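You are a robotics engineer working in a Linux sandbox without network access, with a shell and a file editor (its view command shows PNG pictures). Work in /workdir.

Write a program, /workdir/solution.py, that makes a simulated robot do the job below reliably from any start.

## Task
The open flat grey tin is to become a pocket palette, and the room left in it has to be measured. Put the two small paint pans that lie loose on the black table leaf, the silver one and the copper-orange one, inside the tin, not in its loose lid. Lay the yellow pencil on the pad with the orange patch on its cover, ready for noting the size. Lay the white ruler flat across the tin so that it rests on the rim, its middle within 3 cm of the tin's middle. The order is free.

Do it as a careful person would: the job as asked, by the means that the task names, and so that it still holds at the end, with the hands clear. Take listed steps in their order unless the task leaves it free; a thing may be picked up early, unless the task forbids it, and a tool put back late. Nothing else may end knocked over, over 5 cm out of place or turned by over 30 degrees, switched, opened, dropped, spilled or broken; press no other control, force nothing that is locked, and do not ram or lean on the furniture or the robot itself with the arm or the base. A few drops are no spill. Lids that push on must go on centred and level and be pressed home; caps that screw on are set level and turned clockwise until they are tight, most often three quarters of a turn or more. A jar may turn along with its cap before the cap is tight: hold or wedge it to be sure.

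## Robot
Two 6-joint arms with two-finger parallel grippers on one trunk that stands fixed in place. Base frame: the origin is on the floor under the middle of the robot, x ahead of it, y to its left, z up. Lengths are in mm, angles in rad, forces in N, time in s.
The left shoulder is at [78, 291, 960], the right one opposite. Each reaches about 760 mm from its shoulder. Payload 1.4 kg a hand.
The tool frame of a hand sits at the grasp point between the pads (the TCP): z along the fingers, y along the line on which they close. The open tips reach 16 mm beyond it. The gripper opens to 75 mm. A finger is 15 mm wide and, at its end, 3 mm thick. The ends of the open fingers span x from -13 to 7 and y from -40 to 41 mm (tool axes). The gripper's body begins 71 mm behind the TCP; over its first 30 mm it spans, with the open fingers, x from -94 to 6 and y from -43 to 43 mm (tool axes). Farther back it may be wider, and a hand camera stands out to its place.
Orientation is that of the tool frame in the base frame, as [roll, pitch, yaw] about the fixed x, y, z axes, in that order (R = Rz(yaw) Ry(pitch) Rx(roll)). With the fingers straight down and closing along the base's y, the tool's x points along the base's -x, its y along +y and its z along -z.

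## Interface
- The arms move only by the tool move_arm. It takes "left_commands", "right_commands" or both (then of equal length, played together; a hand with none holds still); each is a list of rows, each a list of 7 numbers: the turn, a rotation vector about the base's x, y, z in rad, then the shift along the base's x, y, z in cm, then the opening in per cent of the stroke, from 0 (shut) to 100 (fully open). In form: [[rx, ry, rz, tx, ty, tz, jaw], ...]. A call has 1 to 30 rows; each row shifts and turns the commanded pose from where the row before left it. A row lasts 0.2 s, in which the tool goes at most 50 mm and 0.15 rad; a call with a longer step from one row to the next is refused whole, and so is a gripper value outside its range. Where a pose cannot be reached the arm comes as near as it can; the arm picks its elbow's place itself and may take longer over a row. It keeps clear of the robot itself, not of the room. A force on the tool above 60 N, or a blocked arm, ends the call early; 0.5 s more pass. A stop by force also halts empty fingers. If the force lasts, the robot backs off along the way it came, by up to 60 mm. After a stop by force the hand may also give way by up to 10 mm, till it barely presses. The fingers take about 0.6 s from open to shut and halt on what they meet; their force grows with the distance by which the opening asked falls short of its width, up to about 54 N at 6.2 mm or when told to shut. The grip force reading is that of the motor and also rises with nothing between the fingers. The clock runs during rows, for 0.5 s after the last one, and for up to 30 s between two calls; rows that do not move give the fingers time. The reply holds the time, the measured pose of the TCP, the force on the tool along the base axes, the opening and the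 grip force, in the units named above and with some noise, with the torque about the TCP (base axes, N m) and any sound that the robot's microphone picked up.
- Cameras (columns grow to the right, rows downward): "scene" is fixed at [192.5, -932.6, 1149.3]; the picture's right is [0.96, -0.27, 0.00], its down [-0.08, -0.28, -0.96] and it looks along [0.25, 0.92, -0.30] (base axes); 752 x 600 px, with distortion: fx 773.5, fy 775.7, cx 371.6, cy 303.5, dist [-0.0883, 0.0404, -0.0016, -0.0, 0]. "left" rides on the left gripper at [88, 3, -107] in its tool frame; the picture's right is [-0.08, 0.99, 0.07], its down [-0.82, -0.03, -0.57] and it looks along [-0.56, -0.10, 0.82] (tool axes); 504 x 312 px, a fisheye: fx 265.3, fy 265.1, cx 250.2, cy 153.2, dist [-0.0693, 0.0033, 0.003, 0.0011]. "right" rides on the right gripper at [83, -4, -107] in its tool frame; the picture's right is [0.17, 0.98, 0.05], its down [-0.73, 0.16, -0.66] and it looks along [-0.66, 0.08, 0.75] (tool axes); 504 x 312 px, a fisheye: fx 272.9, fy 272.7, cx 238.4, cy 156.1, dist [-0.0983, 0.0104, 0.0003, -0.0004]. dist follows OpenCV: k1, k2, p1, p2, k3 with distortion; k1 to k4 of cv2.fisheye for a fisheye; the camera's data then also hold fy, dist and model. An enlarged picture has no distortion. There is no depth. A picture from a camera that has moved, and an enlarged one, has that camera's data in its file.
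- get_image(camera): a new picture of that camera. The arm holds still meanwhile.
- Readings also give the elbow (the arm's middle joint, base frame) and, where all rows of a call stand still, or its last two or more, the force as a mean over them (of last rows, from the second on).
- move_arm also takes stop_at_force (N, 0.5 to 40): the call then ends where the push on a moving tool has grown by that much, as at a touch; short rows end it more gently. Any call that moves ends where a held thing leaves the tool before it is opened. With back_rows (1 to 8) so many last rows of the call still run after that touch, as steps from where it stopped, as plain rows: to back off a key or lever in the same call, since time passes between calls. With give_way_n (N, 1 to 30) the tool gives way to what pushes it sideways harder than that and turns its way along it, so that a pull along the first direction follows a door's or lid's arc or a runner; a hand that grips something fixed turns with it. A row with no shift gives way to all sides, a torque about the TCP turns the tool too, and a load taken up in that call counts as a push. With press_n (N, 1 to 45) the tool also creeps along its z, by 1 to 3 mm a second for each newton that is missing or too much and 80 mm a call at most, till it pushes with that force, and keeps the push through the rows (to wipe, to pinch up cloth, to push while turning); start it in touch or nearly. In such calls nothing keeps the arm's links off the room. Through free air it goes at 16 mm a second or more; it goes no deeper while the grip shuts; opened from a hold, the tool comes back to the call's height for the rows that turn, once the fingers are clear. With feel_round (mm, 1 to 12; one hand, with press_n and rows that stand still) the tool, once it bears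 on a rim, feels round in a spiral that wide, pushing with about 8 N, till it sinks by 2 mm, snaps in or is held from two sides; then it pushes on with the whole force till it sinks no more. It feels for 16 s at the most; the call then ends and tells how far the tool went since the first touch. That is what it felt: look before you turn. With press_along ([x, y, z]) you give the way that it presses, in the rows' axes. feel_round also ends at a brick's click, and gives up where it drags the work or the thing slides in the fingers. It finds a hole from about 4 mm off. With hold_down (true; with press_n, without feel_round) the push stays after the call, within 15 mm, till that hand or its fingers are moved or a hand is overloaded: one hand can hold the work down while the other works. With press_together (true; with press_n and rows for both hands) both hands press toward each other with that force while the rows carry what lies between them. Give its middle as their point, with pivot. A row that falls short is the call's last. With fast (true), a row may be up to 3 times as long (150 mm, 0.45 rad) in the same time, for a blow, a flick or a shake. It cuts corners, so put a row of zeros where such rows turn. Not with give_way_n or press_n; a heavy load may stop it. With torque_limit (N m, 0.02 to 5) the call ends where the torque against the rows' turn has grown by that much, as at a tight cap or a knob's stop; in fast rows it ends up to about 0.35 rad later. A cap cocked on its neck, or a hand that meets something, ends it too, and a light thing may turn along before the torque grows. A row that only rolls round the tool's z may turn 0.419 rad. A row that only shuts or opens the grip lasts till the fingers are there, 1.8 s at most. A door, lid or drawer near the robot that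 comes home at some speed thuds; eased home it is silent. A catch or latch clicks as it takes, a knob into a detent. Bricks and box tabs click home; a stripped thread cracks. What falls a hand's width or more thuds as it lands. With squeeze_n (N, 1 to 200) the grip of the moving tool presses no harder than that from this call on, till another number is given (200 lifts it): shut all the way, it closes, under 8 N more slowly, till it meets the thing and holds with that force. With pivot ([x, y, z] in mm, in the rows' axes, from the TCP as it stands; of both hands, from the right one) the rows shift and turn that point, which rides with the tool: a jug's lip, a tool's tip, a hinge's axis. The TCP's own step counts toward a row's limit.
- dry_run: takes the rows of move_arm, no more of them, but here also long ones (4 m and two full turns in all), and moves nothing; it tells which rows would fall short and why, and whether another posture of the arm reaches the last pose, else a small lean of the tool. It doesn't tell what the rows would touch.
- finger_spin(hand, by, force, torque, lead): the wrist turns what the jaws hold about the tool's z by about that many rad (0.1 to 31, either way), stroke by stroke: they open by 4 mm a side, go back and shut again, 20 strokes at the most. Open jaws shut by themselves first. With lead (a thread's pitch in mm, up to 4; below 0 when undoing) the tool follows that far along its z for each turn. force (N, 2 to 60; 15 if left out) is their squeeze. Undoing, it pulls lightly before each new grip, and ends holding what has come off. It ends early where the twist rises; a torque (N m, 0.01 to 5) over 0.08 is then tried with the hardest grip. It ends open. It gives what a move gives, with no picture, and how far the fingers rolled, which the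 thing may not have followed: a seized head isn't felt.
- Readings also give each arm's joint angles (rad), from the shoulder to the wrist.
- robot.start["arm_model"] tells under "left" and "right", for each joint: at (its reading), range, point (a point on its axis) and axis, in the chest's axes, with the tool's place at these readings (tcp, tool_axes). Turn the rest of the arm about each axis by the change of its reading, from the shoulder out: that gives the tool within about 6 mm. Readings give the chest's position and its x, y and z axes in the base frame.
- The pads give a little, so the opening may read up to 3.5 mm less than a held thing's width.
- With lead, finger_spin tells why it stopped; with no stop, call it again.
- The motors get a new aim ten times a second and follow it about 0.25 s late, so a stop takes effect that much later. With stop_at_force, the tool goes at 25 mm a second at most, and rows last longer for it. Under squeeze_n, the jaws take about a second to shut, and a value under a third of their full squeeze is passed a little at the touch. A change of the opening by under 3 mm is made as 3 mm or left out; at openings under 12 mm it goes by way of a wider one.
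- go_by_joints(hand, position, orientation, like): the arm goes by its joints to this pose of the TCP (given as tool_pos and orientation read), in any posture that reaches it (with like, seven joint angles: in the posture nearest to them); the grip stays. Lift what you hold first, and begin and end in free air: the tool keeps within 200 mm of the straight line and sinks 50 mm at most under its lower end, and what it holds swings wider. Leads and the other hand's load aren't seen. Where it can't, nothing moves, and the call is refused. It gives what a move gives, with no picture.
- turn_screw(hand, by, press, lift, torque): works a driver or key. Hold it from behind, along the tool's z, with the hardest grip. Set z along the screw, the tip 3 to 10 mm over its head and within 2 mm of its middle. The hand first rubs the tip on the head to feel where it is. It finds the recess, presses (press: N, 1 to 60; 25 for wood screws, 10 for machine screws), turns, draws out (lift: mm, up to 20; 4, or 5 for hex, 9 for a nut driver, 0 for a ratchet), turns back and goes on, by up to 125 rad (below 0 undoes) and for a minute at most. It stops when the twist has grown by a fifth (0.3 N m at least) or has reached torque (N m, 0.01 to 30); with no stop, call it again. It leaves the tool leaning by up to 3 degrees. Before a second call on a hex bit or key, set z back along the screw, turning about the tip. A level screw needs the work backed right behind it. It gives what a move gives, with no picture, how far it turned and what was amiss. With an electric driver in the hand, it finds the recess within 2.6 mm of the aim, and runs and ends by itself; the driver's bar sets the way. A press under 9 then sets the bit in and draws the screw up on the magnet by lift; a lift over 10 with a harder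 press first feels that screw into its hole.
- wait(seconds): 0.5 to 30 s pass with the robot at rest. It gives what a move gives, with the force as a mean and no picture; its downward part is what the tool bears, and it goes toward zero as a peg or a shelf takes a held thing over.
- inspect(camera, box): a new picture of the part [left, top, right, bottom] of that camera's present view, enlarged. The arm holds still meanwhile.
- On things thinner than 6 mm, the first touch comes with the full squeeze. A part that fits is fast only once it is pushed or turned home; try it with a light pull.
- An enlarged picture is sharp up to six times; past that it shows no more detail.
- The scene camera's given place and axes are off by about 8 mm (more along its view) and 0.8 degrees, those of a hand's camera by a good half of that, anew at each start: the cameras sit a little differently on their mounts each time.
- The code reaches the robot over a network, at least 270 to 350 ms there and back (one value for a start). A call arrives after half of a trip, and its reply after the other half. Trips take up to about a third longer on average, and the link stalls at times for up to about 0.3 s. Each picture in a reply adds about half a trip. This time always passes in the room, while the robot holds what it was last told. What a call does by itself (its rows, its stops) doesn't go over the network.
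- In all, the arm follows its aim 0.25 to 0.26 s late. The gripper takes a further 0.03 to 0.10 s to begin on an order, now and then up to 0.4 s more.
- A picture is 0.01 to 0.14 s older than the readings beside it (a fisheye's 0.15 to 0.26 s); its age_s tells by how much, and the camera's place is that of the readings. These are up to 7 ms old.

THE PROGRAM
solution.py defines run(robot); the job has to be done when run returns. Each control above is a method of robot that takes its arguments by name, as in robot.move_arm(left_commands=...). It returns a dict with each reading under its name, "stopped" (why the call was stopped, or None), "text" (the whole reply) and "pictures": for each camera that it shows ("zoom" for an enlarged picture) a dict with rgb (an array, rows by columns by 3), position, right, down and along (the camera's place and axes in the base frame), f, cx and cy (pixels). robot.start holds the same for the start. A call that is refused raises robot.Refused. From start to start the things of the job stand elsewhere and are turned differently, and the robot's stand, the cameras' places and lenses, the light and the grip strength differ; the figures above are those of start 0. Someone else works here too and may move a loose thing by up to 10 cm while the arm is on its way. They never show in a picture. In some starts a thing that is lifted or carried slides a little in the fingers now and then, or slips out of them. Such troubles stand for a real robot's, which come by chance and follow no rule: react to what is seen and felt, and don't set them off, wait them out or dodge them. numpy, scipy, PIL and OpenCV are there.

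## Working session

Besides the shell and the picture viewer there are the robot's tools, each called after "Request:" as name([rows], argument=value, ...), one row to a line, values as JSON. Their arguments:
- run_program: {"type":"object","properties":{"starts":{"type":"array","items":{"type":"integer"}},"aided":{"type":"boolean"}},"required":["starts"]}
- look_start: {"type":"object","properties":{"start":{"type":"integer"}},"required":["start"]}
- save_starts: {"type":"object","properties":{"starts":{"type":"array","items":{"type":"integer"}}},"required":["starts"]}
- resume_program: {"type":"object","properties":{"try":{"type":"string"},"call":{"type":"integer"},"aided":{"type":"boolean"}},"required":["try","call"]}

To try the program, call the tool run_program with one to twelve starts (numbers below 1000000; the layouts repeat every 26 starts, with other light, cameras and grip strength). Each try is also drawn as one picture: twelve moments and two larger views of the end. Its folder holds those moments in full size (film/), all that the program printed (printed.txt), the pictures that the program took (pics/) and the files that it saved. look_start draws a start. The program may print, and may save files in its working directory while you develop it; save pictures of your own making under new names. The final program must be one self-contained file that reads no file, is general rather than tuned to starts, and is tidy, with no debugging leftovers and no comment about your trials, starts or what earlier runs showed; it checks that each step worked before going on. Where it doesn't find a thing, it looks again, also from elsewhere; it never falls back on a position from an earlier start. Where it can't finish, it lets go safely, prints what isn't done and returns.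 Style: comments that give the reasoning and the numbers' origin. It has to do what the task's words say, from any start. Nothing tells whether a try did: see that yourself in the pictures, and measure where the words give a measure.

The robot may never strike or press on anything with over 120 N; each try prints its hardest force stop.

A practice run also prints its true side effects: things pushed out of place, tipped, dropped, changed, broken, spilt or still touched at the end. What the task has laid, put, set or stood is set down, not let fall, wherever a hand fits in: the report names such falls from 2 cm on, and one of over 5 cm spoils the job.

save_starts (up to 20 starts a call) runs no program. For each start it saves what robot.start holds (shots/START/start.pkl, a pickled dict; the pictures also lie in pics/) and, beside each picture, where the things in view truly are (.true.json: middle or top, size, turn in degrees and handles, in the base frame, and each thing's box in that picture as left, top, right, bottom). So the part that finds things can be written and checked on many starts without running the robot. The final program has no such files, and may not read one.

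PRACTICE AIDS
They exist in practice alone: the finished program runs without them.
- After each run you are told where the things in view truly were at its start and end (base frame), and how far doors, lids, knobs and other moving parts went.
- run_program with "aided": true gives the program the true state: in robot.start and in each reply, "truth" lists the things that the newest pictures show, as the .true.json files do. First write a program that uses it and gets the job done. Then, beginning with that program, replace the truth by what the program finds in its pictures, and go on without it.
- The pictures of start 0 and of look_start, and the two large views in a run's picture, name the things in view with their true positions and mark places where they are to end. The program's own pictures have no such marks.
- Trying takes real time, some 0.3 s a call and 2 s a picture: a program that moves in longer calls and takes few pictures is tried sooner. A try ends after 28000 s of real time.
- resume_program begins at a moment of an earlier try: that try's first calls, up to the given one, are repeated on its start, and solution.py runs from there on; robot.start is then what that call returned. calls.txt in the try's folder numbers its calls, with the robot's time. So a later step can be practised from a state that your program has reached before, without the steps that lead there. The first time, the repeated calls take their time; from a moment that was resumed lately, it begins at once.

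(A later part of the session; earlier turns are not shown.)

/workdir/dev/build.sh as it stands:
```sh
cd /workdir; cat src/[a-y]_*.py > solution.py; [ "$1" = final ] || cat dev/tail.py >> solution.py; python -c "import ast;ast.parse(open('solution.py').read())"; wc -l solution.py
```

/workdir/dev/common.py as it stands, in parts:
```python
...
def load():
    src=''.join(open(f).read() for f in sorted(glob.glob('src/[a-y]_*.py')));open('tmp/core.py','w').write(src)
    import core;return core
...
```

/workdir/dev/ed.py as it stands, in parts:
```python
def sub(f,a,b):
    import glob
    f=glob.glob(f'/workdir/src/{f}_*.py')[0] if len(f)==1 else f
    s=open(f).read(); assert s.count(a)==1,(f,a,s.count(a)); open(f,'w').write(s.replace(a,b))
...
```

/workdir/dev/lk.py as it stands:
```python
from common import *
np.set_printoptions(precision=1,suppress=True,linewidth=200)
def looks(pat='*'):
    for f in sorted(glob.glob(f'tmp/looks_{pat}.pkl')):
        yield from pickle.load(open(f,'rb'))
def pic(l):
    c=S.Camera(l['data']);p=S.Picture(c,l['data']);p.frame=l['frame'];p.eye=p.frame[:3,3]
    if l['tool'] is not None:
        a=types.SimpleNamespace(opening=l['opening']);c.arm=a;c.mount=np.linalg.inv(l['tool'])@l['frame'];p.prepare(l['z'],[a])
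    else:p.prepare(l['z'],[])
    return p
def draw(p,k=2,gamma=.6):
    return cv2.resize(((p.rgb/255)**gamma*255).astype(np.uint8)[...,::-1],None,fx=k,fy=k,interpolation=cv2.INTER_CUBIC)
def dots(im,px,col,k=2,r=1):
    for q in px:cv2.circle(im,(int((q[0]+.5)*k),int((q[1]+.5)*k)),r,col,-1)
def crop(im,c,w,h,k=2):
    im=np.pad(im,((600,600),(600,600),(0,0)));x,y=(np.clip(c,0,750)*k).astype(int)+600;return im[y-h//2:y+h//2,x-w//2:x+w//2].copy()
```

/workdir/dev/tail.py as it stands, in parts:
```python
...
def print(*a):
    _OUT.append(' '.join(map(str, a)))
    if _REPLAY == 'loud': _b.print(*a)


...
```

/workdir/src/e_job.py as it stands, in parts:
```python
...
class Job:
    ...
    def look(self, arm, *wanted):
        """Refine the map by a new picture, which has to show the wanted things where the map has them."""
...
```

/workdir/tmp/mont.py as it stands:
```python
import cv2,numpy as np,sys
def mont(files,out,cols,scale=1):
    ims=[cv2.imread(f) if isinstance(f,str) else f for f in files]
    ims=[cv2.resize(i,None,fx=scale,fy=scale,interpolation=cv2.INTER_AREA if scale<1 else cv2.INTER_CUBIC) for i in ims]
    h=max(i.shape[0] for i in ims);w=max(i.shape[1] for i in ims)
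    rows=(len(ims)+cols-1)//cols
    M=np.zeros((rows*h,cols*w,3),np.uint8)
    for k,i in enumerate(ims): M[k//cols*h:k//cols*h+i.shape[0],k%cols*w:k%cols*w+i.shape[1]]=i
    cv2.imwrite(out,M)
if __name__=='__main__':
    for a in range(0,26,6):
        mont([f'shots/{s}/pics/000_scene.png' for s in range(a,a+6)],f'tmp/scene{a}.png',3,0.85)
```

```bash
cd /workdir && cat src/e_job.py
```

```text
# ---------------------------------------------------------------- moving

TRAVEL = 145    # the empty TCP's height on its way: the fingertips pass 35 mm over a water glass
# A load's underside on its way: over the tin's rim though the arm sags by 13 mm and the ruler's ends
# dip by 10 mm more, yet with no deep fall if it slips.
CARRY = {"silver pan": 38, "copper pan": 38, "pencil": 40, "ruler": 47}
PARKED = (300, 400, 990, 0, 0, 0)
# Friction holds each joint back from its aim by at least this much, whichever way it last moved.
LAG = np.array([2.5, 9, 6.5, 3.5, 4, 4]) / 1000
# Aimed this far ahead, the shoulder lowers a free hand by some 5 mm, or presses it on with some 4 N.
LEAN = np.array([0, 21, 0, 0, 0, 0]) / 1000


def debug(*args):
    pass


class Setback(Exception):
    """A step did not work out; the job goes on from a fresh look. weight counts against PATIENCE."""

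    def __init__(self, reason, weight=1):
        super().__init__(reason)
        self.weight = weight


class Mover:
    """Takes the hands to stances in the map."""

    def __init__(self, robot, arms, world):
        self.robot, self.arms, self.world = robot, arms, world
        self.jaws = {arm: arm.opening for arm in arms}
        # Rows count from the last aim, which no reading tells, so it is kept by dead reckoning.
        # doubt is the variance of that reckoning, as a multiple of the variance of one arrival.
        self.aims = {arm: arm.reading for arm in arms}
        self.doubt = dict.fromkeys(arms, 0.0)

    def send(self, joints, **options):
        """Aim each arm at these postures in turn, in rows that fit the limits of a row and of a call."""
        steps = {}
        for arm, postures in joints.items():
            postures = np.clip(postures, arm.limits[:, 0] + 0.02, arm.limits[:, 1] - 0.02)
            aims = np.array([self.aims[arm], *arm.tool(postures, Arm.AS_READ)])
            steps[arm] = np.c_[turn_between(aims[:-1], aims[1:]), np.diff(aims[:, :3, 3], axis=0)]
            self.aims[arm] = aims[-1]
        self.play(steps, **options)

    def play(self, steps, **options):
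        sizes = [np.linalg.norm(rows.reshape(-1, 2, 3), axis=2) / [0.145, 49] for rows in steps.values()]
        parts = np.max(sizes, axis=(0, 2)).astype(int) + 1
        commands = {}
        for arm, rows in steps.items():
            rows = np.repeat(rows / parts[:, None], parts, axis=0) / [1, 1, 1, 10, 10, 10]
            jaw = float(min(100 * self.jaws[arm] / STROKE, 100))
            commands[arm.name + "_commands"] = [row + [jaw] for row in rows.tolist()]
        for first in range(0, parts.sum(), 30):
            try:
                reply = self.robot.move_arm(**{key: rows[first:first + 30] for key, rows in commands.items()}, **options)
            except self.robot.Refused as refusal:
                reply = {**self.robot.wait(seconds=0.5), "stopped": refusal}
            for arm in self.arms:
                arm.read(reply)
            if reply["stopped"] or "out of reach" in reply["text"]:
                for arm in steps:
                    self.aims[arm], self.doubt[arm] = arm.reading, 10
                raise Setback(f"a move ended early ({reply['stopped'] or 'out of reach'})")

    def follow(self, paths, pace=24, free=True):
        """Go through each arm's stances with a soft start and stop, at a mean of pace mm a row.

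        Where the hand ends in free air, its miss corrects a doubtful reckoning of the aim.
        """
        paths = {arm: np.array([arm.unwound(s) for s in (arm.stance(), *path)]) for arm, path in paths.items()}
        # A radian counts as 310 mm, as in the limits of a row.
        marks = {arm: np.r_[0, np.linalg.norm(np.diff(path, axis=0) * [1, 1, 1, 310, 310, 310], axis=1).cumsum()]
                 for arm, path in paths.items()}
        length = max(mark[-1] for mark in marks.values())
        t = np.linspace(0, 1, int(min(length / pace, max(27, length / 28))) + 3)
        t = np.r_[t * t * (3 - 2 * t), 1]
        postures, ends = {}, {}
        for arm, path in paths.items():
            joints = arm.joints_for(np.transpose([np.interp(t * marks[arm][-1], marks[arm], part) for part in path.T]))
            ways = [np.zeros(6)]
            for change in np.diff(joints, axis=0):    # where a joint turns back, its aim leaps across the lag
                ways.append(np.clip(ways[-1] + change / 0.004, -1, 1))
            postures[arm], ends[arm] = (joints + LAG * ways)[1:], arm.tool(joints[-1], Arm.AS_READ)
        self.send(postures)
        for arm, end in ends.items():
            debug("  miss", arm.name, length, arm.joints[2], (arm.unwound(arm.stance()) - paths[arm][-1]) * [1, 1, 1, 57, 57, 57], free)
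            if free:
                miss = np.r_[turn_between(end, arm.reading), (arm.reading - end)[:3, 3]]
                if np.any(abs(miss) > [0.04, 0.04, 0.04, 10, 10, 20]):    # more than friction accounts for
                    debug("  DOUBT", miss)
                    self.doubt[arm] += 1
                self.doubt[arm] /= 1 + self.doubt[arm]
                miss *= self.doubt[arm]
                self.aims[arm] = frame((twist(miss) @ self.aims[arm])[:3, :3], self.aims[arm][:3, 3] + miss[3:])

    def hover(self, arm, stance, pace=6):
        """Go to a stance low over the things; friction can leave the hand a centimetre too low at first."""
        for _ in range(3):
            self.follow({arm: [stance]}, pace)
            if arm.stance()[2] > stance[2] - 7:
                break

    def touch_down(self, arm, stance):
        """Sink to the stance and on, until the hand stops following; return how far above the stance that is."""
        self.follow({arm: [raised(stance, 0.8 * (arm.stance()[2] - stance[2])), stance]}, 4, free=False)
        for _ in range(6):
            height = arm.stance()[2]
            self.send({arm: [arm.joints + LEAN] * 2})
            debug("  touch", (arm.unwound(arm.stance()) - arm.unwound(stance)) * [1, 1, 1, 57, 57, 57], arm.stance()[2] - height)
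            if arm.stance()[2] > height - 1.2:
                break
        return arm.stance()[2] - stance[2]

    def set_jaws(self, arm, opening):
        self.jaws[arm] = opening
        self.play({arm: np.zeros((2, 6))}, squeeze_n=30)

    def aloft(self, arm, stance):
        return arm.within_reach(raised(stance, max(self.world.z + TRAVEL - stance[2], 0)))

    def travel(self, arm, stance, opening):
        """Up, across and down to the stance, with an empty hand and the other one out of the way."""
        for other in self.arms:
            if other is not arm:
                self.park(other)
        self.jaws[arm] = opening
        self.follow({arm: [self.aloft(arm, arm.stance()), self.aloft(arm, stance), stance]})

    def park(self, arm):
        if np.linalg.norm((arm.stance() - arm.own(PARKED))[:3]) > 40:
            self.follow({arm: [self.aloft(arm, arm.stance()), arm.own(PARKED)]})


# ---------------------------------------------------------------- the job

# Stances of the left hand; the right one mirrors them. None is lower than the hands may start.
VIEWS = [(330, 140, 990, 0, 0, 0), (440, 170, 945, 0.9, 0.03, 0.03), (460, 180, 945, -0.15, 0, 0.5),
         (430, 330, 950, -0.2, 0, 0.1), (460, 360, 945, -1.3, -0.05, 0)]

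PATIENCE = 8    # the goes that each thing gets

Load = namedtuple("Load", "arm thing held width origin")    # held: the thing's frame in the tool's axes


class Job:
    def __init__(self, robot):
        self.robot = robot
        self.arms = [Arm(name, robot.start) for name in ("left", "right")]
        self.cameras = {arm: Camera(robot.start["pictures"][arm.name if arm else "scene"], arm)
                        for arm in (*self.arms, None)}
        for arm in self.arms:
            arm.lens = self.cameras[arm].mount[:3, 3]
        self.world = Map(780)
        self.mover = Mover(robot, self.arms, self.world)
        self.planner = None
        self.load = None

    # ------------------------------------------------------------ looking

    def picture(self, arm):
        """A new picture from this arm's camera, or for None from the scene's."""
        name = arm.name if arm else "scene"
        picture = Picture(self.cameras[arm], self.robot.get_image(camera=name)["pictures"][name])
        picture.prepare(self.world.z, self.arms)
        return picture

    def seat_cameras(self):
        """Calibrate each hand's camera on its fingers, open and partly shut, before the light wall."""
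        unseated = self.arms
        for heading in (0, 0.5, -0.5):
            fingers = {arm: [] for arm in unseated}
            for opening in (STROKE, 26):
                self.mover.jaws = dict.fromkeys(self.arms, opening)
                self.mover.follow({arm: [arm.own((400, 300, 1060, heading, 0, 1.1))] for arm in unseated})
                self.mover.play({arm: np.zeros((2, 6)) for arm in unseated})
                for arm in unseated:
                    fingers[arm].append(self.picture(arm))
            unseated = [arm for arm in unseated if not seat_camera(self.cameras[arm], fingers[arm])]
            if not unseated:
                return
            debug("  NOT SEATED")

    def survey(self):
        self.seat_cameras()
        pictures = [self.picture(None)]
        self.mover.jaws = dict.fromkeys(self.arms, 0)
        for view in VIEWS:
            self.mover.follow({arm: [arm.own(view)] for arm in self.arms})
            pictures += [self.picture(arm) for arm in self.arms]
        self.world.build(pictures)
        if len(self.world.things) < 3:    # too few to calibrate the arms on
            raise Setback("the things on the leaf could not be made out", weight=3)
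        self.planner = Planner(self.world, pictures)
        debug("map", self)

    def look(self, arm, *wanted):
        """Refine the map by a new picture, which has to show the wanted things where the map has them."""
        picture = self.picture(arm)
        if self.load:
            picture.hide(carry(self.load.arm.true_tool() @ self.load.held, self.load.thing.body(3)))
        self.world.update(picture, wanted)
        missing = [name for name in wanted if name not in self.world.things]
        debug("look", self, arm, wanted, [name for name in wanted if name not in missing], picture)
        if missing:
            raise Setback(f"the {' and the '.join(missing)} did not show where expected")
        return picture

    def lookouts(self, place):
        """Arms and stances from which the place shows, from different sides.

        With the TCP 130 mm short of it, even a ruler lying that way fits between fingers and picture edge.
        """
        for arm in sorted(self.arms, key=lambda arm: np.linalg.norm(arm.foot[:2] - place)):
            for turn in (0, 0.8, -0.8):
                heading = np.arctan2(*(place - arm.foot[:2])[::-1]) - turn * arm.side
                x, y = place - 130 * np.array([np.cos(heading), np.sin(heading)])
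                yield arm, arm.within_reach(np.array([max(x, 250), y, self.world.z + TRAVEL, heading, 0, 0.2]))

    def find(self, name):
        """Search for a thing that is not on the map: round where it was last known, then all over the leaf."""
        searches = [(view, (WORK_X, WORK_Y)) for place in grid([560], [100, -200, 330])
                    for view in itertools.islice(self.lookouts(place), 2)]
        if name in self.world.lost:
            place = self.world.lost[name][:2]
            reach = 130 + KINDS[name].length / 2    # it may have been moved by 100 mm
            searches[:0] = [(view, place[:, None] + [-reach, reach]) for view in self.lookouts(place)]
        pictures, candidates = [], []
        for (arm, stance), area in searches:
            self.mover.travel(arm, stance, 0)
            pictures.append(self.look(arm))
            candidates += self.world.candidates(pictures[-1], name, *area)
            if self.world.rediscover(name, candidates, pictures):
                debug("found", name, self.world.things[name].pose * [1, 1, 57.3, 100, 100, 1, 57.3, 57.3])
                return
        raise Setback(f"the {name} is nowhere to be seen", weight=3)

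    def review(self):
        """See from above that all that was done still holds."""
        for target in ("pad", "tin"):
            placed = [name for name in TARGET if TARGET[name] == target and self.world.done(name)]
            if placed:
                arm, stance = next(self.lookouts(self.world.things[target].pose[:2]))
                self.mover.travel(arm, stance, STROKE)
                self.look(arm, target, *placed)
        if self.world.done("ruler") and not self.world.measured("ruler"):
            self.world.lose("ruler")
            raise Setback("neither end of the ruler showed")

    # ------------------------------------------------------------ handling

    def pick(self, arm, name, grip):
        def aim(above):
            if self.world.things[name] is not thing:
                raise Setback(f"the {name} has shifted")
            return raised(self.planner.grip_stances(thing, [grip])[0], above)

        thing = self.world.things[name]
        width = float(span(thing, grip.turn))
        self.mover.travel(arm, arm.within_reach(aim(50)), width + 2 * grip.play)
        self.look(arm, name)
        self.mover.hover(arm, aim(24))
        self.look(arm, name)
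        if self.mover.touch_down(arm, aim(0)) < 6:
            if name not in PANS:    # unless held down, the fingertips ride up the ruler's bevel or the pencil's flank
                self.mover.send({arm: [arm.joints + 1.8 * LEAN] * 2})
                debug("  touch", (arm.unwound(arm.stance()) - arm.unwound(aim(0))) * [1, 1, 1, 57, 57, 57], "firm")
            self.mover.set_jaws(arm, 0)
        debug("gripped", arm.stance()[2] - aim(0)[2], arm.opening)
        if not -4.5 < arm.opening - width < 3:    # the pads give by up to 3.5 mm
            self.mover.send({arm: [arm.joints] * 2})
            self.mover.set_jaws(arm, max(width + 2 * grip.play, arm.opening + 6) * (arm.opening > 2))
            self.back_off(arm)
            self.world.disturb(name)
            raise Setback(f"the fingers missed the {name}")
        # Shutting has centred the thing and turned it square to the fingers.
        stance = raised(arm.stance(), aim(0)[2] - arm.stance()[2])
        tool = tool_frame(stance)
        pinch = shift(*carry(tool, [PINCH])[0])
        squaring = pinch @ spin("z", wrap(stance[3] - thing.pose[2] - grip.turn)) @ np.linalg.inv(pinch)
        held = np.linalg.inv(tool) @ squaring @ pose_frame(thing.pose, self.world.z)
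        held[1, 3] = 0
        self.load = Load(arm, self.world.things.pop(name), held, arm.opening, stance)
        self.lift()

    def holding(self):
        return self.load.arm.opening > self.load.width - 3.5

    def carrying(self):
        """The present stance, at the height that gives the load's lowest corner its clearance."""
        arm, thing, held = self.load[:3]
        height = carry(arm.true_tool() @ held, thing.footprint())[:, 2].min() - self.world.z
        return raised(arm.stance(), CARRY[thing.name] - height)

    def lift(self):
        self.mover.hover(self.load.arm, self.carrying())

    def bring(self, stance):
        arm, thing, held = self.load[:3]
        self.mover.follow({arm: self.planner.best_path(arm, thing, held, self.carrying(), stance)}, 12)

    def put(self, stopover):
        def plan(leans, pull):
            if not self.holding():
                raise Setback(f"the {thing.name} has slipped out")
            goals, costs = self.planner.stopovers(thing) if stopover else self.planner.goals(thing)
            here = arm.true_tool() @ self.load.held
            away = np.c_[goals[:, :2] - here[:2, 3], 60 * wrap(goals[:, 2] - np.arctan2(here[1, 0], here[0, 0]))]
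            costs = costs + pull * np.linalg.norm(away, axis=1)
            cost, stance, goal = self.planner.best_place(arm, thing, self.load.held, arm.opening, leans, goals, costs)
            debug("place", cost, stance)
            if stance is None:
                raise Setback(f"no place for the {thing.name} is within reach")
            return stance, goal[3]

        arm, thing = self.load[:2]
        targets = [] if stopover else [TARGET[thing.name]]
        self.look(arm)
        leans = self.load.origin[4:] + grid([0], np.arange(-6, 7, 1.5) * DEG)
        stance, seat = plan(leans[leans[:, 1] < 43 * DEG], 0)
        self.bring(raised(stance, CARRY[thing.name] - seat))
        self.look(arm, *targets)
        stance, seat = plan(stance[None, 4:], 0.04)
        if np.linalg.norm((stance - arm.stance())[:2]) > 7:
            self.bring(raised(stance, CARRY[thing.name] - seat))
        above = self.mover.touch_down(arm, stance)
        debug("set down", above, arm.opening)
        if abs(above) > 8 or not self.holding():
            raise Setback(f"the {thing.name} did not come down on its seat")
        self.let_go(seat)
        debug("left at", self.world.things[thing.name].pose[:3] * [1, 1, 57.3])
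        for target in targets:
            self.world.disturb(target)
        self.look(arm, *targets, thing.name)
        if targets and not self.world.done(thing.name):
            raise Setback(f"the {thing.name} came to lie off its place")

    def let_go(self, seat):
        """Stop pressing, open just enough, rise clear, and enter the load in the map where the hand left it."""
        arm, thing, held = self.load[:3]
        self.mover.send({arm: [arm.joints + LEAN / 3]})
        place = arm.true_tool() @ held
        pose = np.r_[place[:2, 3], np.arctan2(place[1, 0], place[0, 0]), thing.pose[3:5], seat, 0, 0]
        self.load, self.world.things[thing.name] = None, Thing(thing.name, pose)
        self.mover.set_jaws(arm, arm.opening + (9 if thing.name in PANS else 14))
        self.back_off(arm)

    def back_off(self, arm):
        self.mover.follow({arm: [raised(arm.stance(), 25), arm.within_reach(raised(arm.stance(), 55))]}, 7)

    def transfer(self, name, stopovers=(False, True)):
        """Take the thing to its target; where no one grip reaches both, to a spot in between."""
        for stopover in stopovers:
            cost, arm, grip = self.planner.best_grip(self.arms, self.world.things[name], stopover)
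            if arm:
                debug("plan", name, cost, arm.name, np.array(grip) * [57.3, 1, 57.3, 57.3, 57.3, 1], stopover)
                try:
                    self.pick(arm, name, grip)
                    self.put(stopover)
                    return
                except Setback:
                    self.planner.failures.append(arm.stance())
                    raise
        raise Setback(f"the {name} is out of reach", weight=PATIENCE)

    def unload(self):
        """After a setback, put a load back where it was taken from, or note that it is gone."""
        arm, thing, held, _, origin = self.load
        if self.holding():
            self.lift()
            self.bring(raised(origin, CARRY[thing.name] - thing.pose[5]))
            self.mover.touch_down(arm, origin)
            self.let_go(thing.pose[5])
        else:
            place = arm.true_tool() @ held
            pose = np.r_[place[:2, 3], np.arctan2(place[1, 0], place[0, 0]), thing.pose[3:]]
            self.load, self.world.lost[thing.name] = None, self.world.resting(thing.name, pose)

    def advance(self, name):
        """One go at getting this thing to its target."""
        for needed in (TARGET[name], name):
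            if needed not in self.world.things:
                self.find(needed)
        if self.world.done(name):
            return
        if name in PANS and self.world.done("ruler"):    # it bars the way into the tin
            self.transfer("ruler", [True])
        self.transfer(name)

    def work(self):
        goes, reasons = Counter(), {}
        while goes[None] < PATIENCE:    # None stands for the survey and for the closing review
            todo = [name for name in TARGET if self.planner and not self.world.done(name) and goes[name] < PATIENCE]
            name = todo[0] if todo else None
            try:
                if self.load:
                    self.unload()
                if name:
                    self.advance(name)
                elif self.planner:
                    self.review()
                    break
                else:
                    self.survey()
                goes[name] += 1
            except Setback as setback:
                debug("SETBACK", setback)
                goes[name] += setback.weight
                reasons[name] = setback
        self.withdraw()
        for name, target in TARGET.items():
            if not self.world.done(name):
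                print(f"Not done: the {name} to the {target}; {reasons.get(name, reasons.get(None))}.")

    def withdraw(self):
        """Clear the hands. A load that could not be put back is set down where it is."""
        for arm in self.arms * 2:
            with contextlib.suppress(Setback):
                if self.load:
                    self.mover.touch_down(self.load.arm, raised(self.carrying(), -CARRY[self.load.thing.name]))
                    self.let_go(0)
                self.mover.park(arm)


def run(robot):
    Job(robot).work()
```

```bash
cd /workdir && cat dev/tail.py; cat dev/inject.py; cat dev/binj.sh; cat dev/d.sh; cat dev/ed.py; ls runs | tail -20; ls runs/017_start600432
```

```text
# ================= dev only
import pickle as _pickle, time as _time, traceback as _tb
np.set_printoptions(precision=1, suppress=True, linewidth=200)
_REPLAY = False; _LOG = []; _TRUE = {}; _LOOKS = []
_NM = {'grey flat tin': ('tin', 90), 'hot pressed pocket pad': ('pad', 0), 'metallic copper paint pan': ('copper pan', 90),
       'metallic silver paint pan': ('silver pan', 90), 'white ruler': ('ruler', 0), 'pencil': ('pencil', 0)}


import builtins as _b
_OUT = []
def print(*a):
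    _OUT.append(' '.join(map(str, a)))
    if _REPLAY == 'loud': _b.print(*a)


def debug(*args):
    n = len(_LOG)
    if args[0] == "map":
        w = args[1].world
        print(n, "map z%.1f" % w.z, {k: np.r_[t.pose[:2], t.pose[2] / DEG].round().tolist() for k, t in w.things.items()})
    elif args[0] == "SETBACK": print(*args)
    elif args[0] == "look":
        _, job, arm, wanted, seen, picture = args
        w = job.world
        _LOOKS.append((n, wanted, seen, picture, {k: t.pose.copy() for k, t in w.things.items()}, w.z, picture.frame.copy(), job.load, arm and arm.true_tool()))
        print(n, "look", arm and arm.name, "z%.1f" % w.z, 'play', '%.1f' % picture.play.surprise(), sum(s.picture is picture for _, s in w.sightings), *[k + str((w.things[k].pose * [1, 1, 57.3, 100, 100, 1, 57.3, 57.3])) for k in seen])
    else:
        print(n, *[round(float(a), 2) if isinstance(a, float) else a for a in args])


def _note_truth(reply):
    for t in reply.get('truth') or []:
        if 'centre' in t and t['name'] in (*_NM, 'water glass', 'sponge', 'eraser', 'grey flat tin lid', 'pencil drawing block', 'wooden sketch box'):
            v = np.array([*t['centre'], t.get('yaw', 0), t.get('tilt', 0)], float); old = _TRUE.get(t['name'])
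            if old is not None and abs(v - old).max() > 1.5: print(len(_LOG), '    TRUE', t['name'], old, '->', v)
            if old is None or abs(v - old).max() > 1.5: _TRUE[t['name']] = v


class _Proxy:
    def __init__(s, r): s.r = r; s.start = r.start; s.Refused = r.Refused; _note_truth(r.start)
    def __getattr__(s, name):
        def call(**kw):
            try: reply = getattr(s.r, name)(**kw)
            except s.Refused as e:
                _LOG.append((name, kw, str(e))); print(len(_LOG), 'REFUSED', e); raise
            _LOG.append((name, kw, {**reply, 'pictures': {k: {a: b for a, b in v.items() if a != 'rgb'} for k, v in (reply.get('pictures') or {}).items()}}))
            extra = [l for l in reply['text'].split('\n') if l and not l.startswith(('time_s', 'left_', 'right_', 'left joints', 'right joints', 'chest'))]
            if name == 'move_arm' and (extra or reply['stopped']): print(len(_LOG), '    TEXT', extra, reply['stopped'])
            _note_truth(reply)
            return reply
        return call


_run = run
def run(robot):
    t0 = _time.process_time()
    try: _run(_Proxy(robot))
    except Exception: print('CRASH', _tb.format_exc())
    print('calls', len(_LOG), 'cpu %.0f' % (_time.process_time() - t0))
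    if not _REPLAY:
        _pickle.dump((robot.start, _LOG), open('log.pkl', 'wb')); open('dbg.txt', 'w').write('\n'.join(_OUT) + '\n')
        _b.print(' | '.join(l[-70:].replace('SETBACK the ','').replace(' did not show where expected','?') for l in _OUT if not l[0].isdigit())[-400:])


# ---- dev only: made-up mishaps, to exercise the recoveries
_bring, _pick, _init = Job.bring, Job.pick, Job.__init__
def _i(self, robot):
    _init(self, robot)
    self.rng = rng = np.random.default_rng(int(abs(robot.start['left_tool_pos'][0] * 10)) + SEED)
    self.plot = {name: rng.choice(KINDS_OF_MISHAP) for name in TARGET}
    print(0, 'PLOT', {k: str(v) for k, v in self.plot.items()})
def _b2(self, stance):
    name = self.load.thing.name
    if self.plot.get(name) == 'drop':
        del self.plot[name]
        real = self.mover.robot; f = self.rng.uniform(.45, 1.0); w = self.load.width
        class Once:
            Refused = real.Refused
            def move_arm(s, **kw):
                self.mover.robot = real
                for key, rows in kw.items():
                    if key.endswith('commands'):
                        k = min(int(f * len(rows)), len(rows) - 3); print(len(_LOG), 'INJECT drop', name, k, len(rows))
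                        for r in rows[k:k + 2]: r[6] = (w + 12) / .75
                reply = real.move_arm(**kw)
                return {**real.wait(seconds=0.8), 'text': reply['text'], 'stopped': reply['stopped']}
        self.mover.robot = Once()
    _bring(self, stance)
def _p2(self, arm, name, grip):
    _pick(self, arm, name, grip); rng = self.rng
    if self.plot.get(name) == 'slide':
        del self.plot[name]; d = rng.uniform(-1, 1, 3) * [10, 3, 0.1]; print(len(_LOG), 'INJECT slide', name, d * [1, 1, 57])
        self.load = self.load._replace(held=shift(*PINCH) @ shift(d[0], 0, d[1]) @ spin('y', d[2]) @ shift(*-PINCH) @ self.load.held)
    if self.plot.get(name) == 'target':
        del self.plot[name]; a = rng.uniform(0, 6.3); d = rng.uniform(12, 70) * np.array([np.cos(a), np.sin(a)]); w = self.world
        print(len(_LOG), 'INJECT target', name, d)
        for k in [TARGET[name]] + [k for k in TARGET if TARGET[k] == TARGET[name] and w.done(k)]:
            w.things[k] = Thing(k, w.things[k].pose + np.r_[d, np.zeros(6)])
Job.__init__, Job.bring, Job.pick = _i, _b2, _p2
cd /workdir; sh dev/build.sh; printf "\nSEED = $1\nKINDS_OF_MISHAP = $2\n" >> solution.py; cat dev/inject.py >> solution.py
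#!/bin/sh
# d.sh run from to : compact dbg between call numbers
awk -v a=${2:-24} -v b=${3:-9999} '{n=($1+0>0)?$1+0:n} n>=a&&n<=b' runs/$1/dbg.txt | grep -v "${4:- miss }" | sed -e 's/  */ /g' -e 's/metallic //' -e 's/ paint pan//' -e 's/\. /  /g' -e 's/  */ /g' | cut -c1-190
def sub(f,a,b):
    import glob
    f=glob.glob(f'/workdir/src/{f}_*.py')[0] if len(f)==1 else f
    s=open(f).read(); assert s.count(a)==1,(f,a,s.count(a)); open(f,'w').write(s.replace(a,b))
def between(f,a,b,new):
    import glob
    f=glob.glob(f'/workdir/src/{f}_*.py')[0];s=open(f).read();assert s.count(a)==1,a;i=s.index(a);j=s.index(b,i);open(f,'w').write(s[:i]+new+s[j:])
015_start23
015_start24
015_start25
016_start26
016_start27
016_start29
016_start34
016_start37
017_start100003
017_start123456
017_start200011
017_start300020
017_start400101
017_start42424
017_start500777
017_start600432
017_start654321
017_start700219
017_start800655
017_start900318
calls.txt
dbg.txt
film
film.png
log.pkl
pics
printed.txt
solution.py
```

```bash
cd /workdir && sh dev/d.sh 017_start600432 100 999 | tail -40; cat dev/show.py
```

```text
101 touch [ 0.6 1.8 0.1 0.2 0.2 -0.2] -3.39
102 touch [ 0.6 2.2 0.1 0.2 0.2 -0.3] 0.0
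103 touch [ 0.8 3 -0.5 0.3 0.2 -0.3] firm
104 gripped -0.95 31.0
106 look left z790.8 play 0.7 2
106 place 2.78 [644.4 86.9 825 -0.6 -0 0.7]
108 seek tin 1.0 0.5 [2 1]
108 look left z790.8 play 1.4 3 tin[666.6 75.6 94.5 100.5 100.7 0 0 -0 ]
108 place 2.96 [644.4 86.8 825 -0.6 -0 0.7]
110 touch [2.9 0.9 0.3 0.1 0.1 0.4] 0.27
110 set down 0.32 31.0
113 left at [664.6 75.7 -35.4]
114 seek ruler 0.91 0.48 [1 2]
114 seek tin 1.0 0.7 [2 2]
114 look left z790.7 play 1.5 4 tin[669.6 73.3 93.4 100.2 100.6 0 0 -0 ] ruler[683.9 62.7 -35.3 100 98.7 17.5 -0 0 ]
117 seek pencil 1.0 1.0 [2 2]
117 seek pad 1.0 0.89 [2 2]
117 look right z790.4 play 0.4 3 pad[ 577.1 -118.2 56.1 102.5 102.5 -0 0 -0 ] pencil[ 584.3 -121.1 -153.4 102.8 97.9 11.5 0 0 ]
120 seek ruler 1.0 0.79 [1 2]
120 seek tin 1.0 0.74 [2 2]
120 look left z790.1 play 1.8 4 tin[670 72.9 93.4 100.5 100.7 0 0 -0 ] silver pan[667.2 90.5 4.1 100 100 3.5 -0 0 ] copper pan[670.3 46.6 167.9 100 100 3.5 0 0 ] ruler[665.4 75.4 -35.2 100.1
calls 121 cpu 33
# show.py run n1 n2 ... : looks of a run with the mapped outlines (red) and the edges used (green)
import sys;sys.path.insert(0,'dev');sys.path.insert(0,'tmp')
from replay import *
from mont import mont
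from lk import draw,dots,crop
def render(m,ns,full=False):
    ims=[]
    for n,wanted,seen,p,poses,z,fr,load,tool in m._LOOKS:
        if n not in ns:continue
        p.frame=fr;p.eye=fr[:3,3];im=draw(p,2,.7);im[cv2.resize(p.clear,None,fx=2,fy=2)<.5,0]|=96
        for k,pose in poses.items():
            pts,_=m.outline(p,k,pose,z);dots(im,p.project(m.lay(pts,pose,z)),(0,0,255))
        for t in m._EDGES:
            if t.picture is p:dots(im,t.edges,(0,255,0))
        if not full:im=im[20:560,200:840]
        cv2.putText(im,f'{n} {wanted}',(4,16),0,.55,(0,255,255));ims.append(im)
    return ims
def play(run,upto=9999,src=None,loud=False):
    m=types.ModuleType('sol');exec(compile(open(src or run+'/solution.py').read(),'sol','exec'),m.__dict__);m._REPLAY='loud' if loud else True;m._EDGES=[]
    note=m.Map.note
    def n2(s,t,seen):m._EDGES.append(seen);m._WORLD=s;note(s,t,seen)
    m.Map.note=n2;f=Fake(run);f.log=f.log[:upto]
    try:m.run(f)
    except End as e:pass
    return m,f
if __name__=='__main__':
    ims=[];full='full' in sys.argv
    for a in sys.argv[1:]:
        if ':' in a:
            run,ns=a.split(':');ns=list(map(int,ns.split(',')));ims+=render(play('runs/'+run,max(ns))[0],ns,full)
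    mont(ims,'tmp/h.png',2 if full else 3,.8)
```

```bash
cd /workdir && python dev/show.py 017_start600432:114,120 full
```

```text
(no output)
```

View /workdir/tmp/h.png

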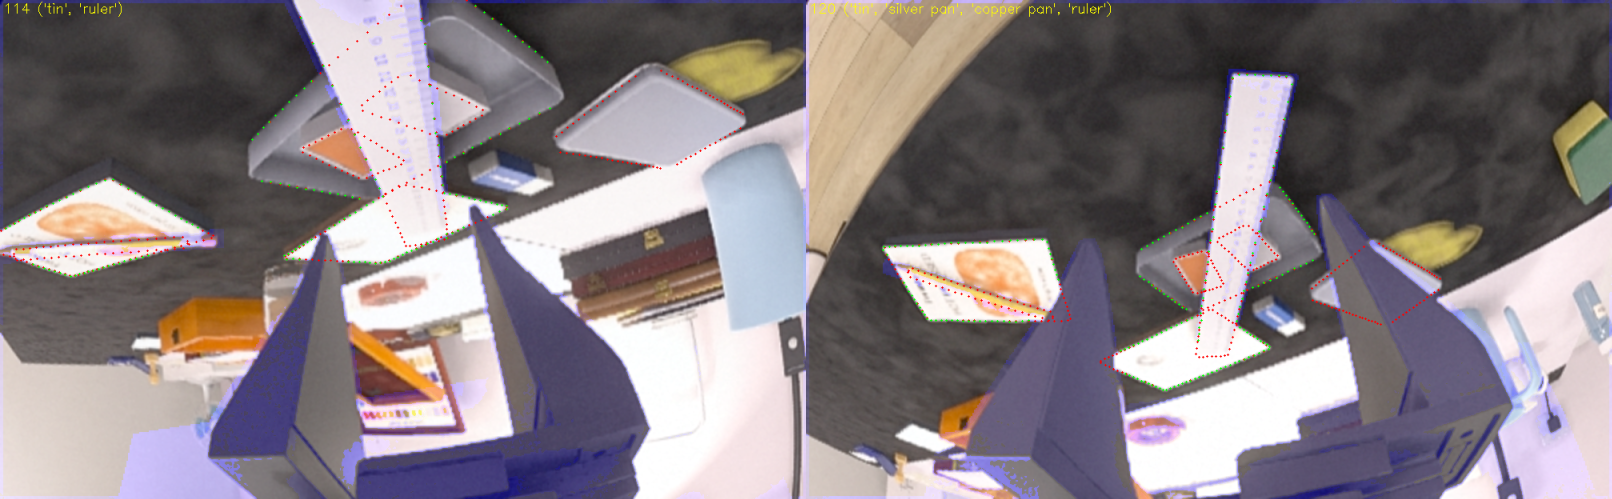

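```bash
cd /workdir && ls shots | wc -l && ls shots | tr '\n' ' ' && f=$(ls shots/0/pics/*.true.json | head -1) && python - <<'E'
import json,glob,collections
c=collections.defaultdict(set)
for f in glob.glob('/workdir/shots/*/pics/*scene*.true.json'):
    d=json.load(open(f))
    for t in (d if isinstance(d,list) else d.get('things',d)):
        if any(k in t['name'] for k in ('paint pan','white ruler','pencil','tin','pad')):
            c[t['name']].add((t.get('tilt'),tuple(round(x/4) for x in t.get('size',[]))))
for k,v in c.items(): print(k,len(v),list(v)[:6])
print(t)
E
```

```text
40
0 1 10 11 12 13 14 15 16 17 18 19 2 20 21 22 23 24 25 26 27 28 29 3 30 31 32 33 34 35 36 37 38 39 4 5 6 7 8 9 metallic silver paint pan 1 [(0, (6, 12, 3))]
grey flat tin 2 [(0, (20, 31, 4)), (None, (18, 29))]
metallic copper paint pan 1 [(0, (6, 12, 3))]
pencil 7 [(0, (44, 2, 2)), (0, (45, 2, 2)), (0, (40, 2, 2)), (0, (43, 2, 2)), (0, (46, 2, 2)), (0, (42, 2, 2))]
hot pressed pocket pad 1 [(None, ())]
white ruler 1 [(0, (75, 8, 1))]
pencil drawing block 1 [(0, (37, 26, 2))]
grey flat tin lid 1 [(0, (21, 32, 2))]
watercolour painting block 1 [(0, (37, 26, 3))]
{'name': 'water glass', 'centre': [675.0, -317.0, 819.0], 'size': [80.0, 78.0, 92.0], 'yaw': -85.0, 'tilt': 0, 'foot_top_z': [773.0, 865.0], 'box': [-12, 449, 95, 588]}
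```

```bash
cd /workdir && python - <<'E'
import sys; sys.path.insert(0,'dev')
from ed import *
sub('e','''        self.look(arm, *targets, thing.name)
''','''        # From here only the ruler's far end shows, and too flatly to trust: the review measures it.
        self.look(arm, *targets, *{thing.name} - {"ruler"})
''')
E
sh dev/binj.sh 3 "['slide','target']"
```

```text
1641 solution.py
```

Request:
run_program(starts=[2,10,21,28,33,39], aided=true)

```text
start 2: the program ran to its end; ended at 399 s after 165 calls; force stops 0; side effects: none; picture: runs/018_start2/film.png
truly, at the start (base frame, mm): metallic silver paint pan middle [520.0, -4.0, 787.0], turned -126.0 degrees; grey flat tin top [638.0, 136.0, 784.0], turned -89.0 degrees; metallic copper paint pan middle [554.0, 280.0, 787.0], turned -38.0 degrees; pencil middle [678.0, -210.0, 785.0], turned 31.0 degrees; hot pressed pocket pad middle [649.0, -48.0, 787.0]; white ruler middle [768.0, 333.0, 783.0], turned -2.0 degrees; grey flat tin middle [638.0, 136.0, 790.0], turned -89.0 degrees
truly, at the end (base frame, mm): metallic silver paint pan middle [615.0, 138.0, 791.0], turned -89.0 degrees; grey flat tin top [638.0, 136.0, 784.0], turned -89.0 degrees; metallic copper paint pan middle [667.0, 138.0, 791.0], turned 1.0 degrees; pencil middle [628.0, -51.0, 796.0], turned 16.0 degrees; hot pressed pocket pad middle [650.0, -48.0, 787.0]; white ruler middle [652.0, 145.0, 800.0], turned 31.0 degrees; grey flat tin middle [638.0, 136.0, 790.0], turned -89.0 degrees
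truly, parts that move: snap hook gate turns from 0 (shut) to 28 (open) degrees: -0 at the start, -0 to -0 on the way, -0 at the end; lid stay turns from 0 (shut) to 145 (open) degrees: 145 at the start, 145 to 145 on the way, 145 at the end; lid stay turns from 0 (shut) to 145 (open) degrees: 145 at the start, 145 to 145 on the way, 145 at the end; lid stay turns from 0 (shut) to 145 (open) degrees: 145 at the start, 145 to 145 on the way, 145 at the end
pad? | ruler did not come down on its seat | calls 165 cpu 35

start 10: the program ran to its end; ended at 301 s after 133 calls; force stops 0; side effects: none; picture: runs/018_start10/film.png
truly, at the start (base frame, mm): metallic silver paint pan middle [483.0, 118.0, 790.0], turned -168.0 degrees; grey flat tin top [640.0, 160.0, 787.0], turned 124.0 degrees; metallic copper paint pan middle [592.0, 14.0, 790.0], turned 23.0 degrees; pencil middle [670.0, -260.0, 788.0], turned 132.0 degrees; hot pressed pocket pad middle [639.0, -86.0, 790.0]; white ruler middle [661.0, 289.0, 786.0], turned 11.0 degrees; grey flat tin middle [640.0, 160.0, 793.0], turned 124.0 degrees
truly, at the end (base frame, mm): metallic silver paint pan middle [623.0, 143.0, 794.0], turned -132.0 degrees; grey flat tin top [640.0, 159.0, 787.0], turned 124.0 degrees; metallic copper paint pan middle [660.0, 175.0, 794.0], turned 49.0 degrees; pencil middle [634.0, -86.0, 799.0], turned 179.0 degrees; hot pressed pocket pad middle [640.0, -86.0, 790.0]; white ruler middle [628.0, 162.0, 803.0], turned -67.0 degrees; grey flat tin middle [640.0, 159.0, 793.0], turned 124.0 degrees
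truly, parts that move: mister pump button slides from 0 (shut) to 6 (open) mm: -0 at the start, -0 to -0 on the way, -0 at the end; lid stay turns from 0 (shut) to 145 (open) degrees: 145 at the start, 145 to 145 on the way, 145 at the end; lid stay turns from 0 (shut) to 145 (open) degrees: 145 at the start, 145 to 145 on the way, 145 at the end; first elastic loop slides from 0 (shut) to 5 (open) mm: -0 at the start, -0 to -0 on the way, -0 at the end; second elastic loop slides from 0 (shut) to 5 (open) mm: -0 at the start, -0 to -0 on the way, -0 at the end; lid stay turns from 0 (shut) to 145 (open) degrees: 145 at the start, 145 to 145 on the way, 145 at the end
tin? | calls 133 cpu 30

start 21: the program ran to its end; ended at 328 s after 143 calls; force stops 0; side effects: none; picture: runs/018_start21/film.png
truly, at the start (base frame, mm): metallic silver paint pan middle [527.0, -71.0, 789.0], turned 54.0 degrees; grey flat tin top [664.0, 210.0, 786.0], turned -61.0 degrees; metallic copper paint pan middle [575.0, 62.0, 789.0], turned -27.0 degrees; pencil middle [644.0, -334.0, 787.0], turned -149.0 degrees; hot pressed pocket pad middle [650.0, -66.0, 789.0]; white ruler middle [595.0, 381.0, 785.0], turned 0.0 degrees; grey flat tin middle [664.0, 210.0, 792.0], turned -61.0 degrees
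truly, at the end (base frame, mm): metallic silver paint pan middle [647.0, 194.0, 793.0], turned 58.0 degrees; grey flat tin top [669.0, 209.0, 786.0], turned -62.0 degrees; metallic copper paint pan middle [691.0, 223.0, 793.0], turned 14.0 degrees; pencil middle [640.0, -68.0, 797.0], turned -153.0 degrees; hot pressed pocket pad middle [651.0, -64.0, 789.0]; white ruler middle [668.0, 212.0, 802.0], turned -21.0 degrees; grey flat tin middle [669.0, 209.0, 792.0], turned -62.0 degrees
truly, parts that move: lid stay turns from 0 (shut) to 145 (open) degrees: 145 at the start, 145 to 145 on the way, 145 at the end; mister pump button slides from 0 (shut) to 6 (open) mm: -0 at the start, -0 to -0 on the way, -0 at the end; lid stay turns from 0 (shut) to 145 (open) degrees: 145 at the start, 145 to 145 on the way, 145 at the end; lid stay turns from 0 (shut) to 145 (open) degrees: 145 at the start, 145 to 145 on the way, 145 at the end; lower elastic cord slides from 0 (shut) to 3 (open) mm: -0 at the start, -0 to -0 on the way, -0 at the end; fifth elastic loop slides from 0 (shut) to 5 (open) mm: -0 at the start, -0 to -0 on the way, -0 at the end
copper pan? | tin? | calls 143 cpu 32

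start 28: the program ran to its end; ended at 410 s after 178 calls; force stops 0; side effects: none; picture: runs/018_start28/film.png
truly, at the start (base frame, mm): metallic silver paint pan middle [520.0, -4.0, 787.0], turned -126.0 degrees; grey flat tin top [638.0, 136.0, 784.0], turned -89.0 degrees; metallic copper paint pan middle [554.0, 280.0, 787.0], turned -38.0 degrees; pencil middle [678.0, -210.0, 785.0], turned 31.0 degrees; hot pressed pocket pad middle [649.0, -48.0, 787.0]; white ruler middle [768.0, 333.0, 783.0], turned -2.0 degrees; grey flat tin middle [638.0, 136.0, 790.0], turned -89.0 degrees
truly, at the end (base frame, mm): metallic silver paint pan middle [615.0, 144.0, 791.0], turned -89.0 degrees; grey flat tin top [643.0, 140.0, 784.0], turned -90.0 degrees; metallic copper paint pan middle [670.0, 143.0, 791.0], turned -90.0 degrees; pencil middle [636.0, -60.0, 796.0], turned 16.0 degrees; hot pressed pocket pad middle [650.0, -48.0, 787.0]; white ruler middle [641.0, 140.0, 800.0], turned -19.0 degrees; grey flat tin middle [643.0, 140.0, 790.0], turned -90.0 degrees
truly, parts that move: lid stay turns from 0 (shut) to 145 (open) degrees: 145 at the start, 145 to 145 on the way, 145 at the end; lid stay turns from 0 (shut) to 145 (open) degrees: 145 at the start, 145 to 145 on the way, 145 at the end; lid stay turns from 0 (shut) to 145 (open) degrees: 145 at the start, 145 to 145 on the way, 145 at the end; mister pump button slides from 0 (shut) to 6 (open) mm: -0 at the start, -0 to -0 on the way, -0 at the end
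pad? | pencil has shifted | ruler? |  held thing left the tool; the commanded pose is now the measured one) |  held thing left the tool; the commanded pose is now the measured one) | calls 178 cpu 53

start 33: the program ran to its end; ended at 363 s after 161 calls; force stops 0; side effects: none; picture: runs/018_start33/film.png
truly, at the start (base frame, mm): metallic silver paint pan middle [313.0, -123.0, 777.0], turned 79.0 degrees; grey flat tin top [473.0, 72.0, 774.0], turned -97.0 degrees; metallic copper paint pan middle [298.0, 41.0, 777.0], turned 175.0 degrees; pencil middle [383.0, -315.0, 775.0], turned 4.0 degrees; hot pressed pocket pad middle [420.0, -212.0, 777.0]; white ruler middle [536.0, 256.0, 772.0], turned 6.0 degrees; grey flat tin middle [473.0, 72.0, 779.0], turned -97.0 degrees; pencil drawing block middle [612.0, -96.0, 775.0], turned -86.0 degrees; water glass middle [630.0, -253.0, 817.0], turned -141.0 degrees; eraser middle [627.0, 33.0, 777.0], turned -37.0 degrees; grey flat tin lid middle [651.0, 127.0, 775.0], turned -92.0 degrees; wooden sketch box middle [660.0, -453.0, 794.0], turned -90.0 degrees
truly, at the end (base frame, mm): metallic silver paint pan middle [450.0, 72.0, 781.0], turned -7.0 degrees; grey flat tin top [473.0, 72.0, 774.0], turned -97.0 degrees; metallic copper paint pan middle [491.0, 71.0, 781.0], turned -22.0 degrees; pencil middle [410.0, -214.0, 785.0], turned 1.0 degrees; hot pressed pocket pad middle [419.0, -212.0, 777.0]; white ruler middle [473.0, 71.0, 789.0], turned -87.0 degrees; grey flat tin middle [473.0, 72.0, 779.0], turned -97.0 degrees; sponge middle [595.0, 327.0, 786.0]; water glass middle [630.0, -253.0, 817.0], turned -141.0 degrees; wooden sketch box middle [660.0, -453.0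, 794.0], turned -90.0 degrees
truly, parts that move: lid stay turns from 0 (shut) to 145 (open) degrees: 145 at the start, 145 to 145 on the way, 145 at the end; lid stay turns from 0 (shut) to 145 (open) degrees: 145 at the start, 145 to 145 on the way, 145 at the end; lid stay turns from 0 (shut) to 145 (open) degrees: 145 at the start, 145 to 145 on the way, 145 at the end; mister pump button slides from 0 (shut) to 6 (open) mm: -0 at the start, -0 to -0 on the way, -0 at the end; black pastel case hasp turns from 0 (shut) to 120 (open) degrees: -0 at the start, -0 to -0 on the way, -0 at the end
copper pan? | tin? | pad? | calls 161 cpu 35

start 39: the program ran to its end; ended at 304 s after 132 calls; force stops 0; side effects: none; picture: runs/018_start39/film.png
truly, at the start (base frame, mm): metallic silver paint pan middle [391.0, 89.0, 782.0], turned -104.0 degrees; grey flat tin top [548.0, 187.0, 779.0], turned 69.0 degrees; metallic copper paint pan middle [441.0, 225.0, 782.0], turned -56.0 degrees; pencil middle [369.0, -192.0, 779.0], turned 72.0 degrees; hot pressed pocket pad middle [512.0, -40.0, 782.0]; white ruler middle [488.0, 376.0, 777.0], turned 9.0 degrees; grey flat tin middle [548.0, 187.0, 784.0], turned 69.0 degrees; water glass middle [627.0, -196.0, 822.0], turned -117.0 degrees; pencil drawing block middle [672.0, -2.0, 780.0], turned -85.0 degrees; grey flat tin lid middle [708.0, 210.0, 780.0], turned -81.0 degrees
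truly, at the end (base frame, mm): metallic silver paint pan middle [525.0, 195.0, 786.0], turned -21.0 degrees; grey flat tin top [546.0, 188.0, 779.0], turned 70.0 degrees; metallic copper paint pan middle [565.0, 179.0, 786.0], turned 159.0 degrees; pencil middle [507.0, -39.0, 790.0], turned 10.0 degrees; hot pressed pocket pad middle [512.0, -40.0, 782.0]; white ruler middle [547.0, 179.0, 794.0], turned 80.0 degrees; grey flat tin middle [546.0, 188.0, 784.0], turned 70.0 degrees; water glass middle [627.0, -196.0, 822.0], turned -117.0 degrees
truly, parts that move: lid stay turns from 0 (shut) to 145 (open) degrees: 145 at the start, 145 to 145 on the way, 145 at the end; lid stay turns from 0 (shut) to 145 (open) degrees: 145 at the start, 145 to 145 on the way, 145 at the end; lid stay turns from 0 (shut) to 145 (open) degrees: 145 at the start, 145 to 145 on the way, 145 at the end; lower elastic cord slides from 0 (shut) to 3 (open) mm: -0 at the start, -0 to -0 on the way, -0 at the end; maroon pencil case hasp turns from 0 (shut) to 120 (open) degrees: -0 at the start, -0 to -0 on the way, -0 at the end
tin? | calls 132 cpu 28
```

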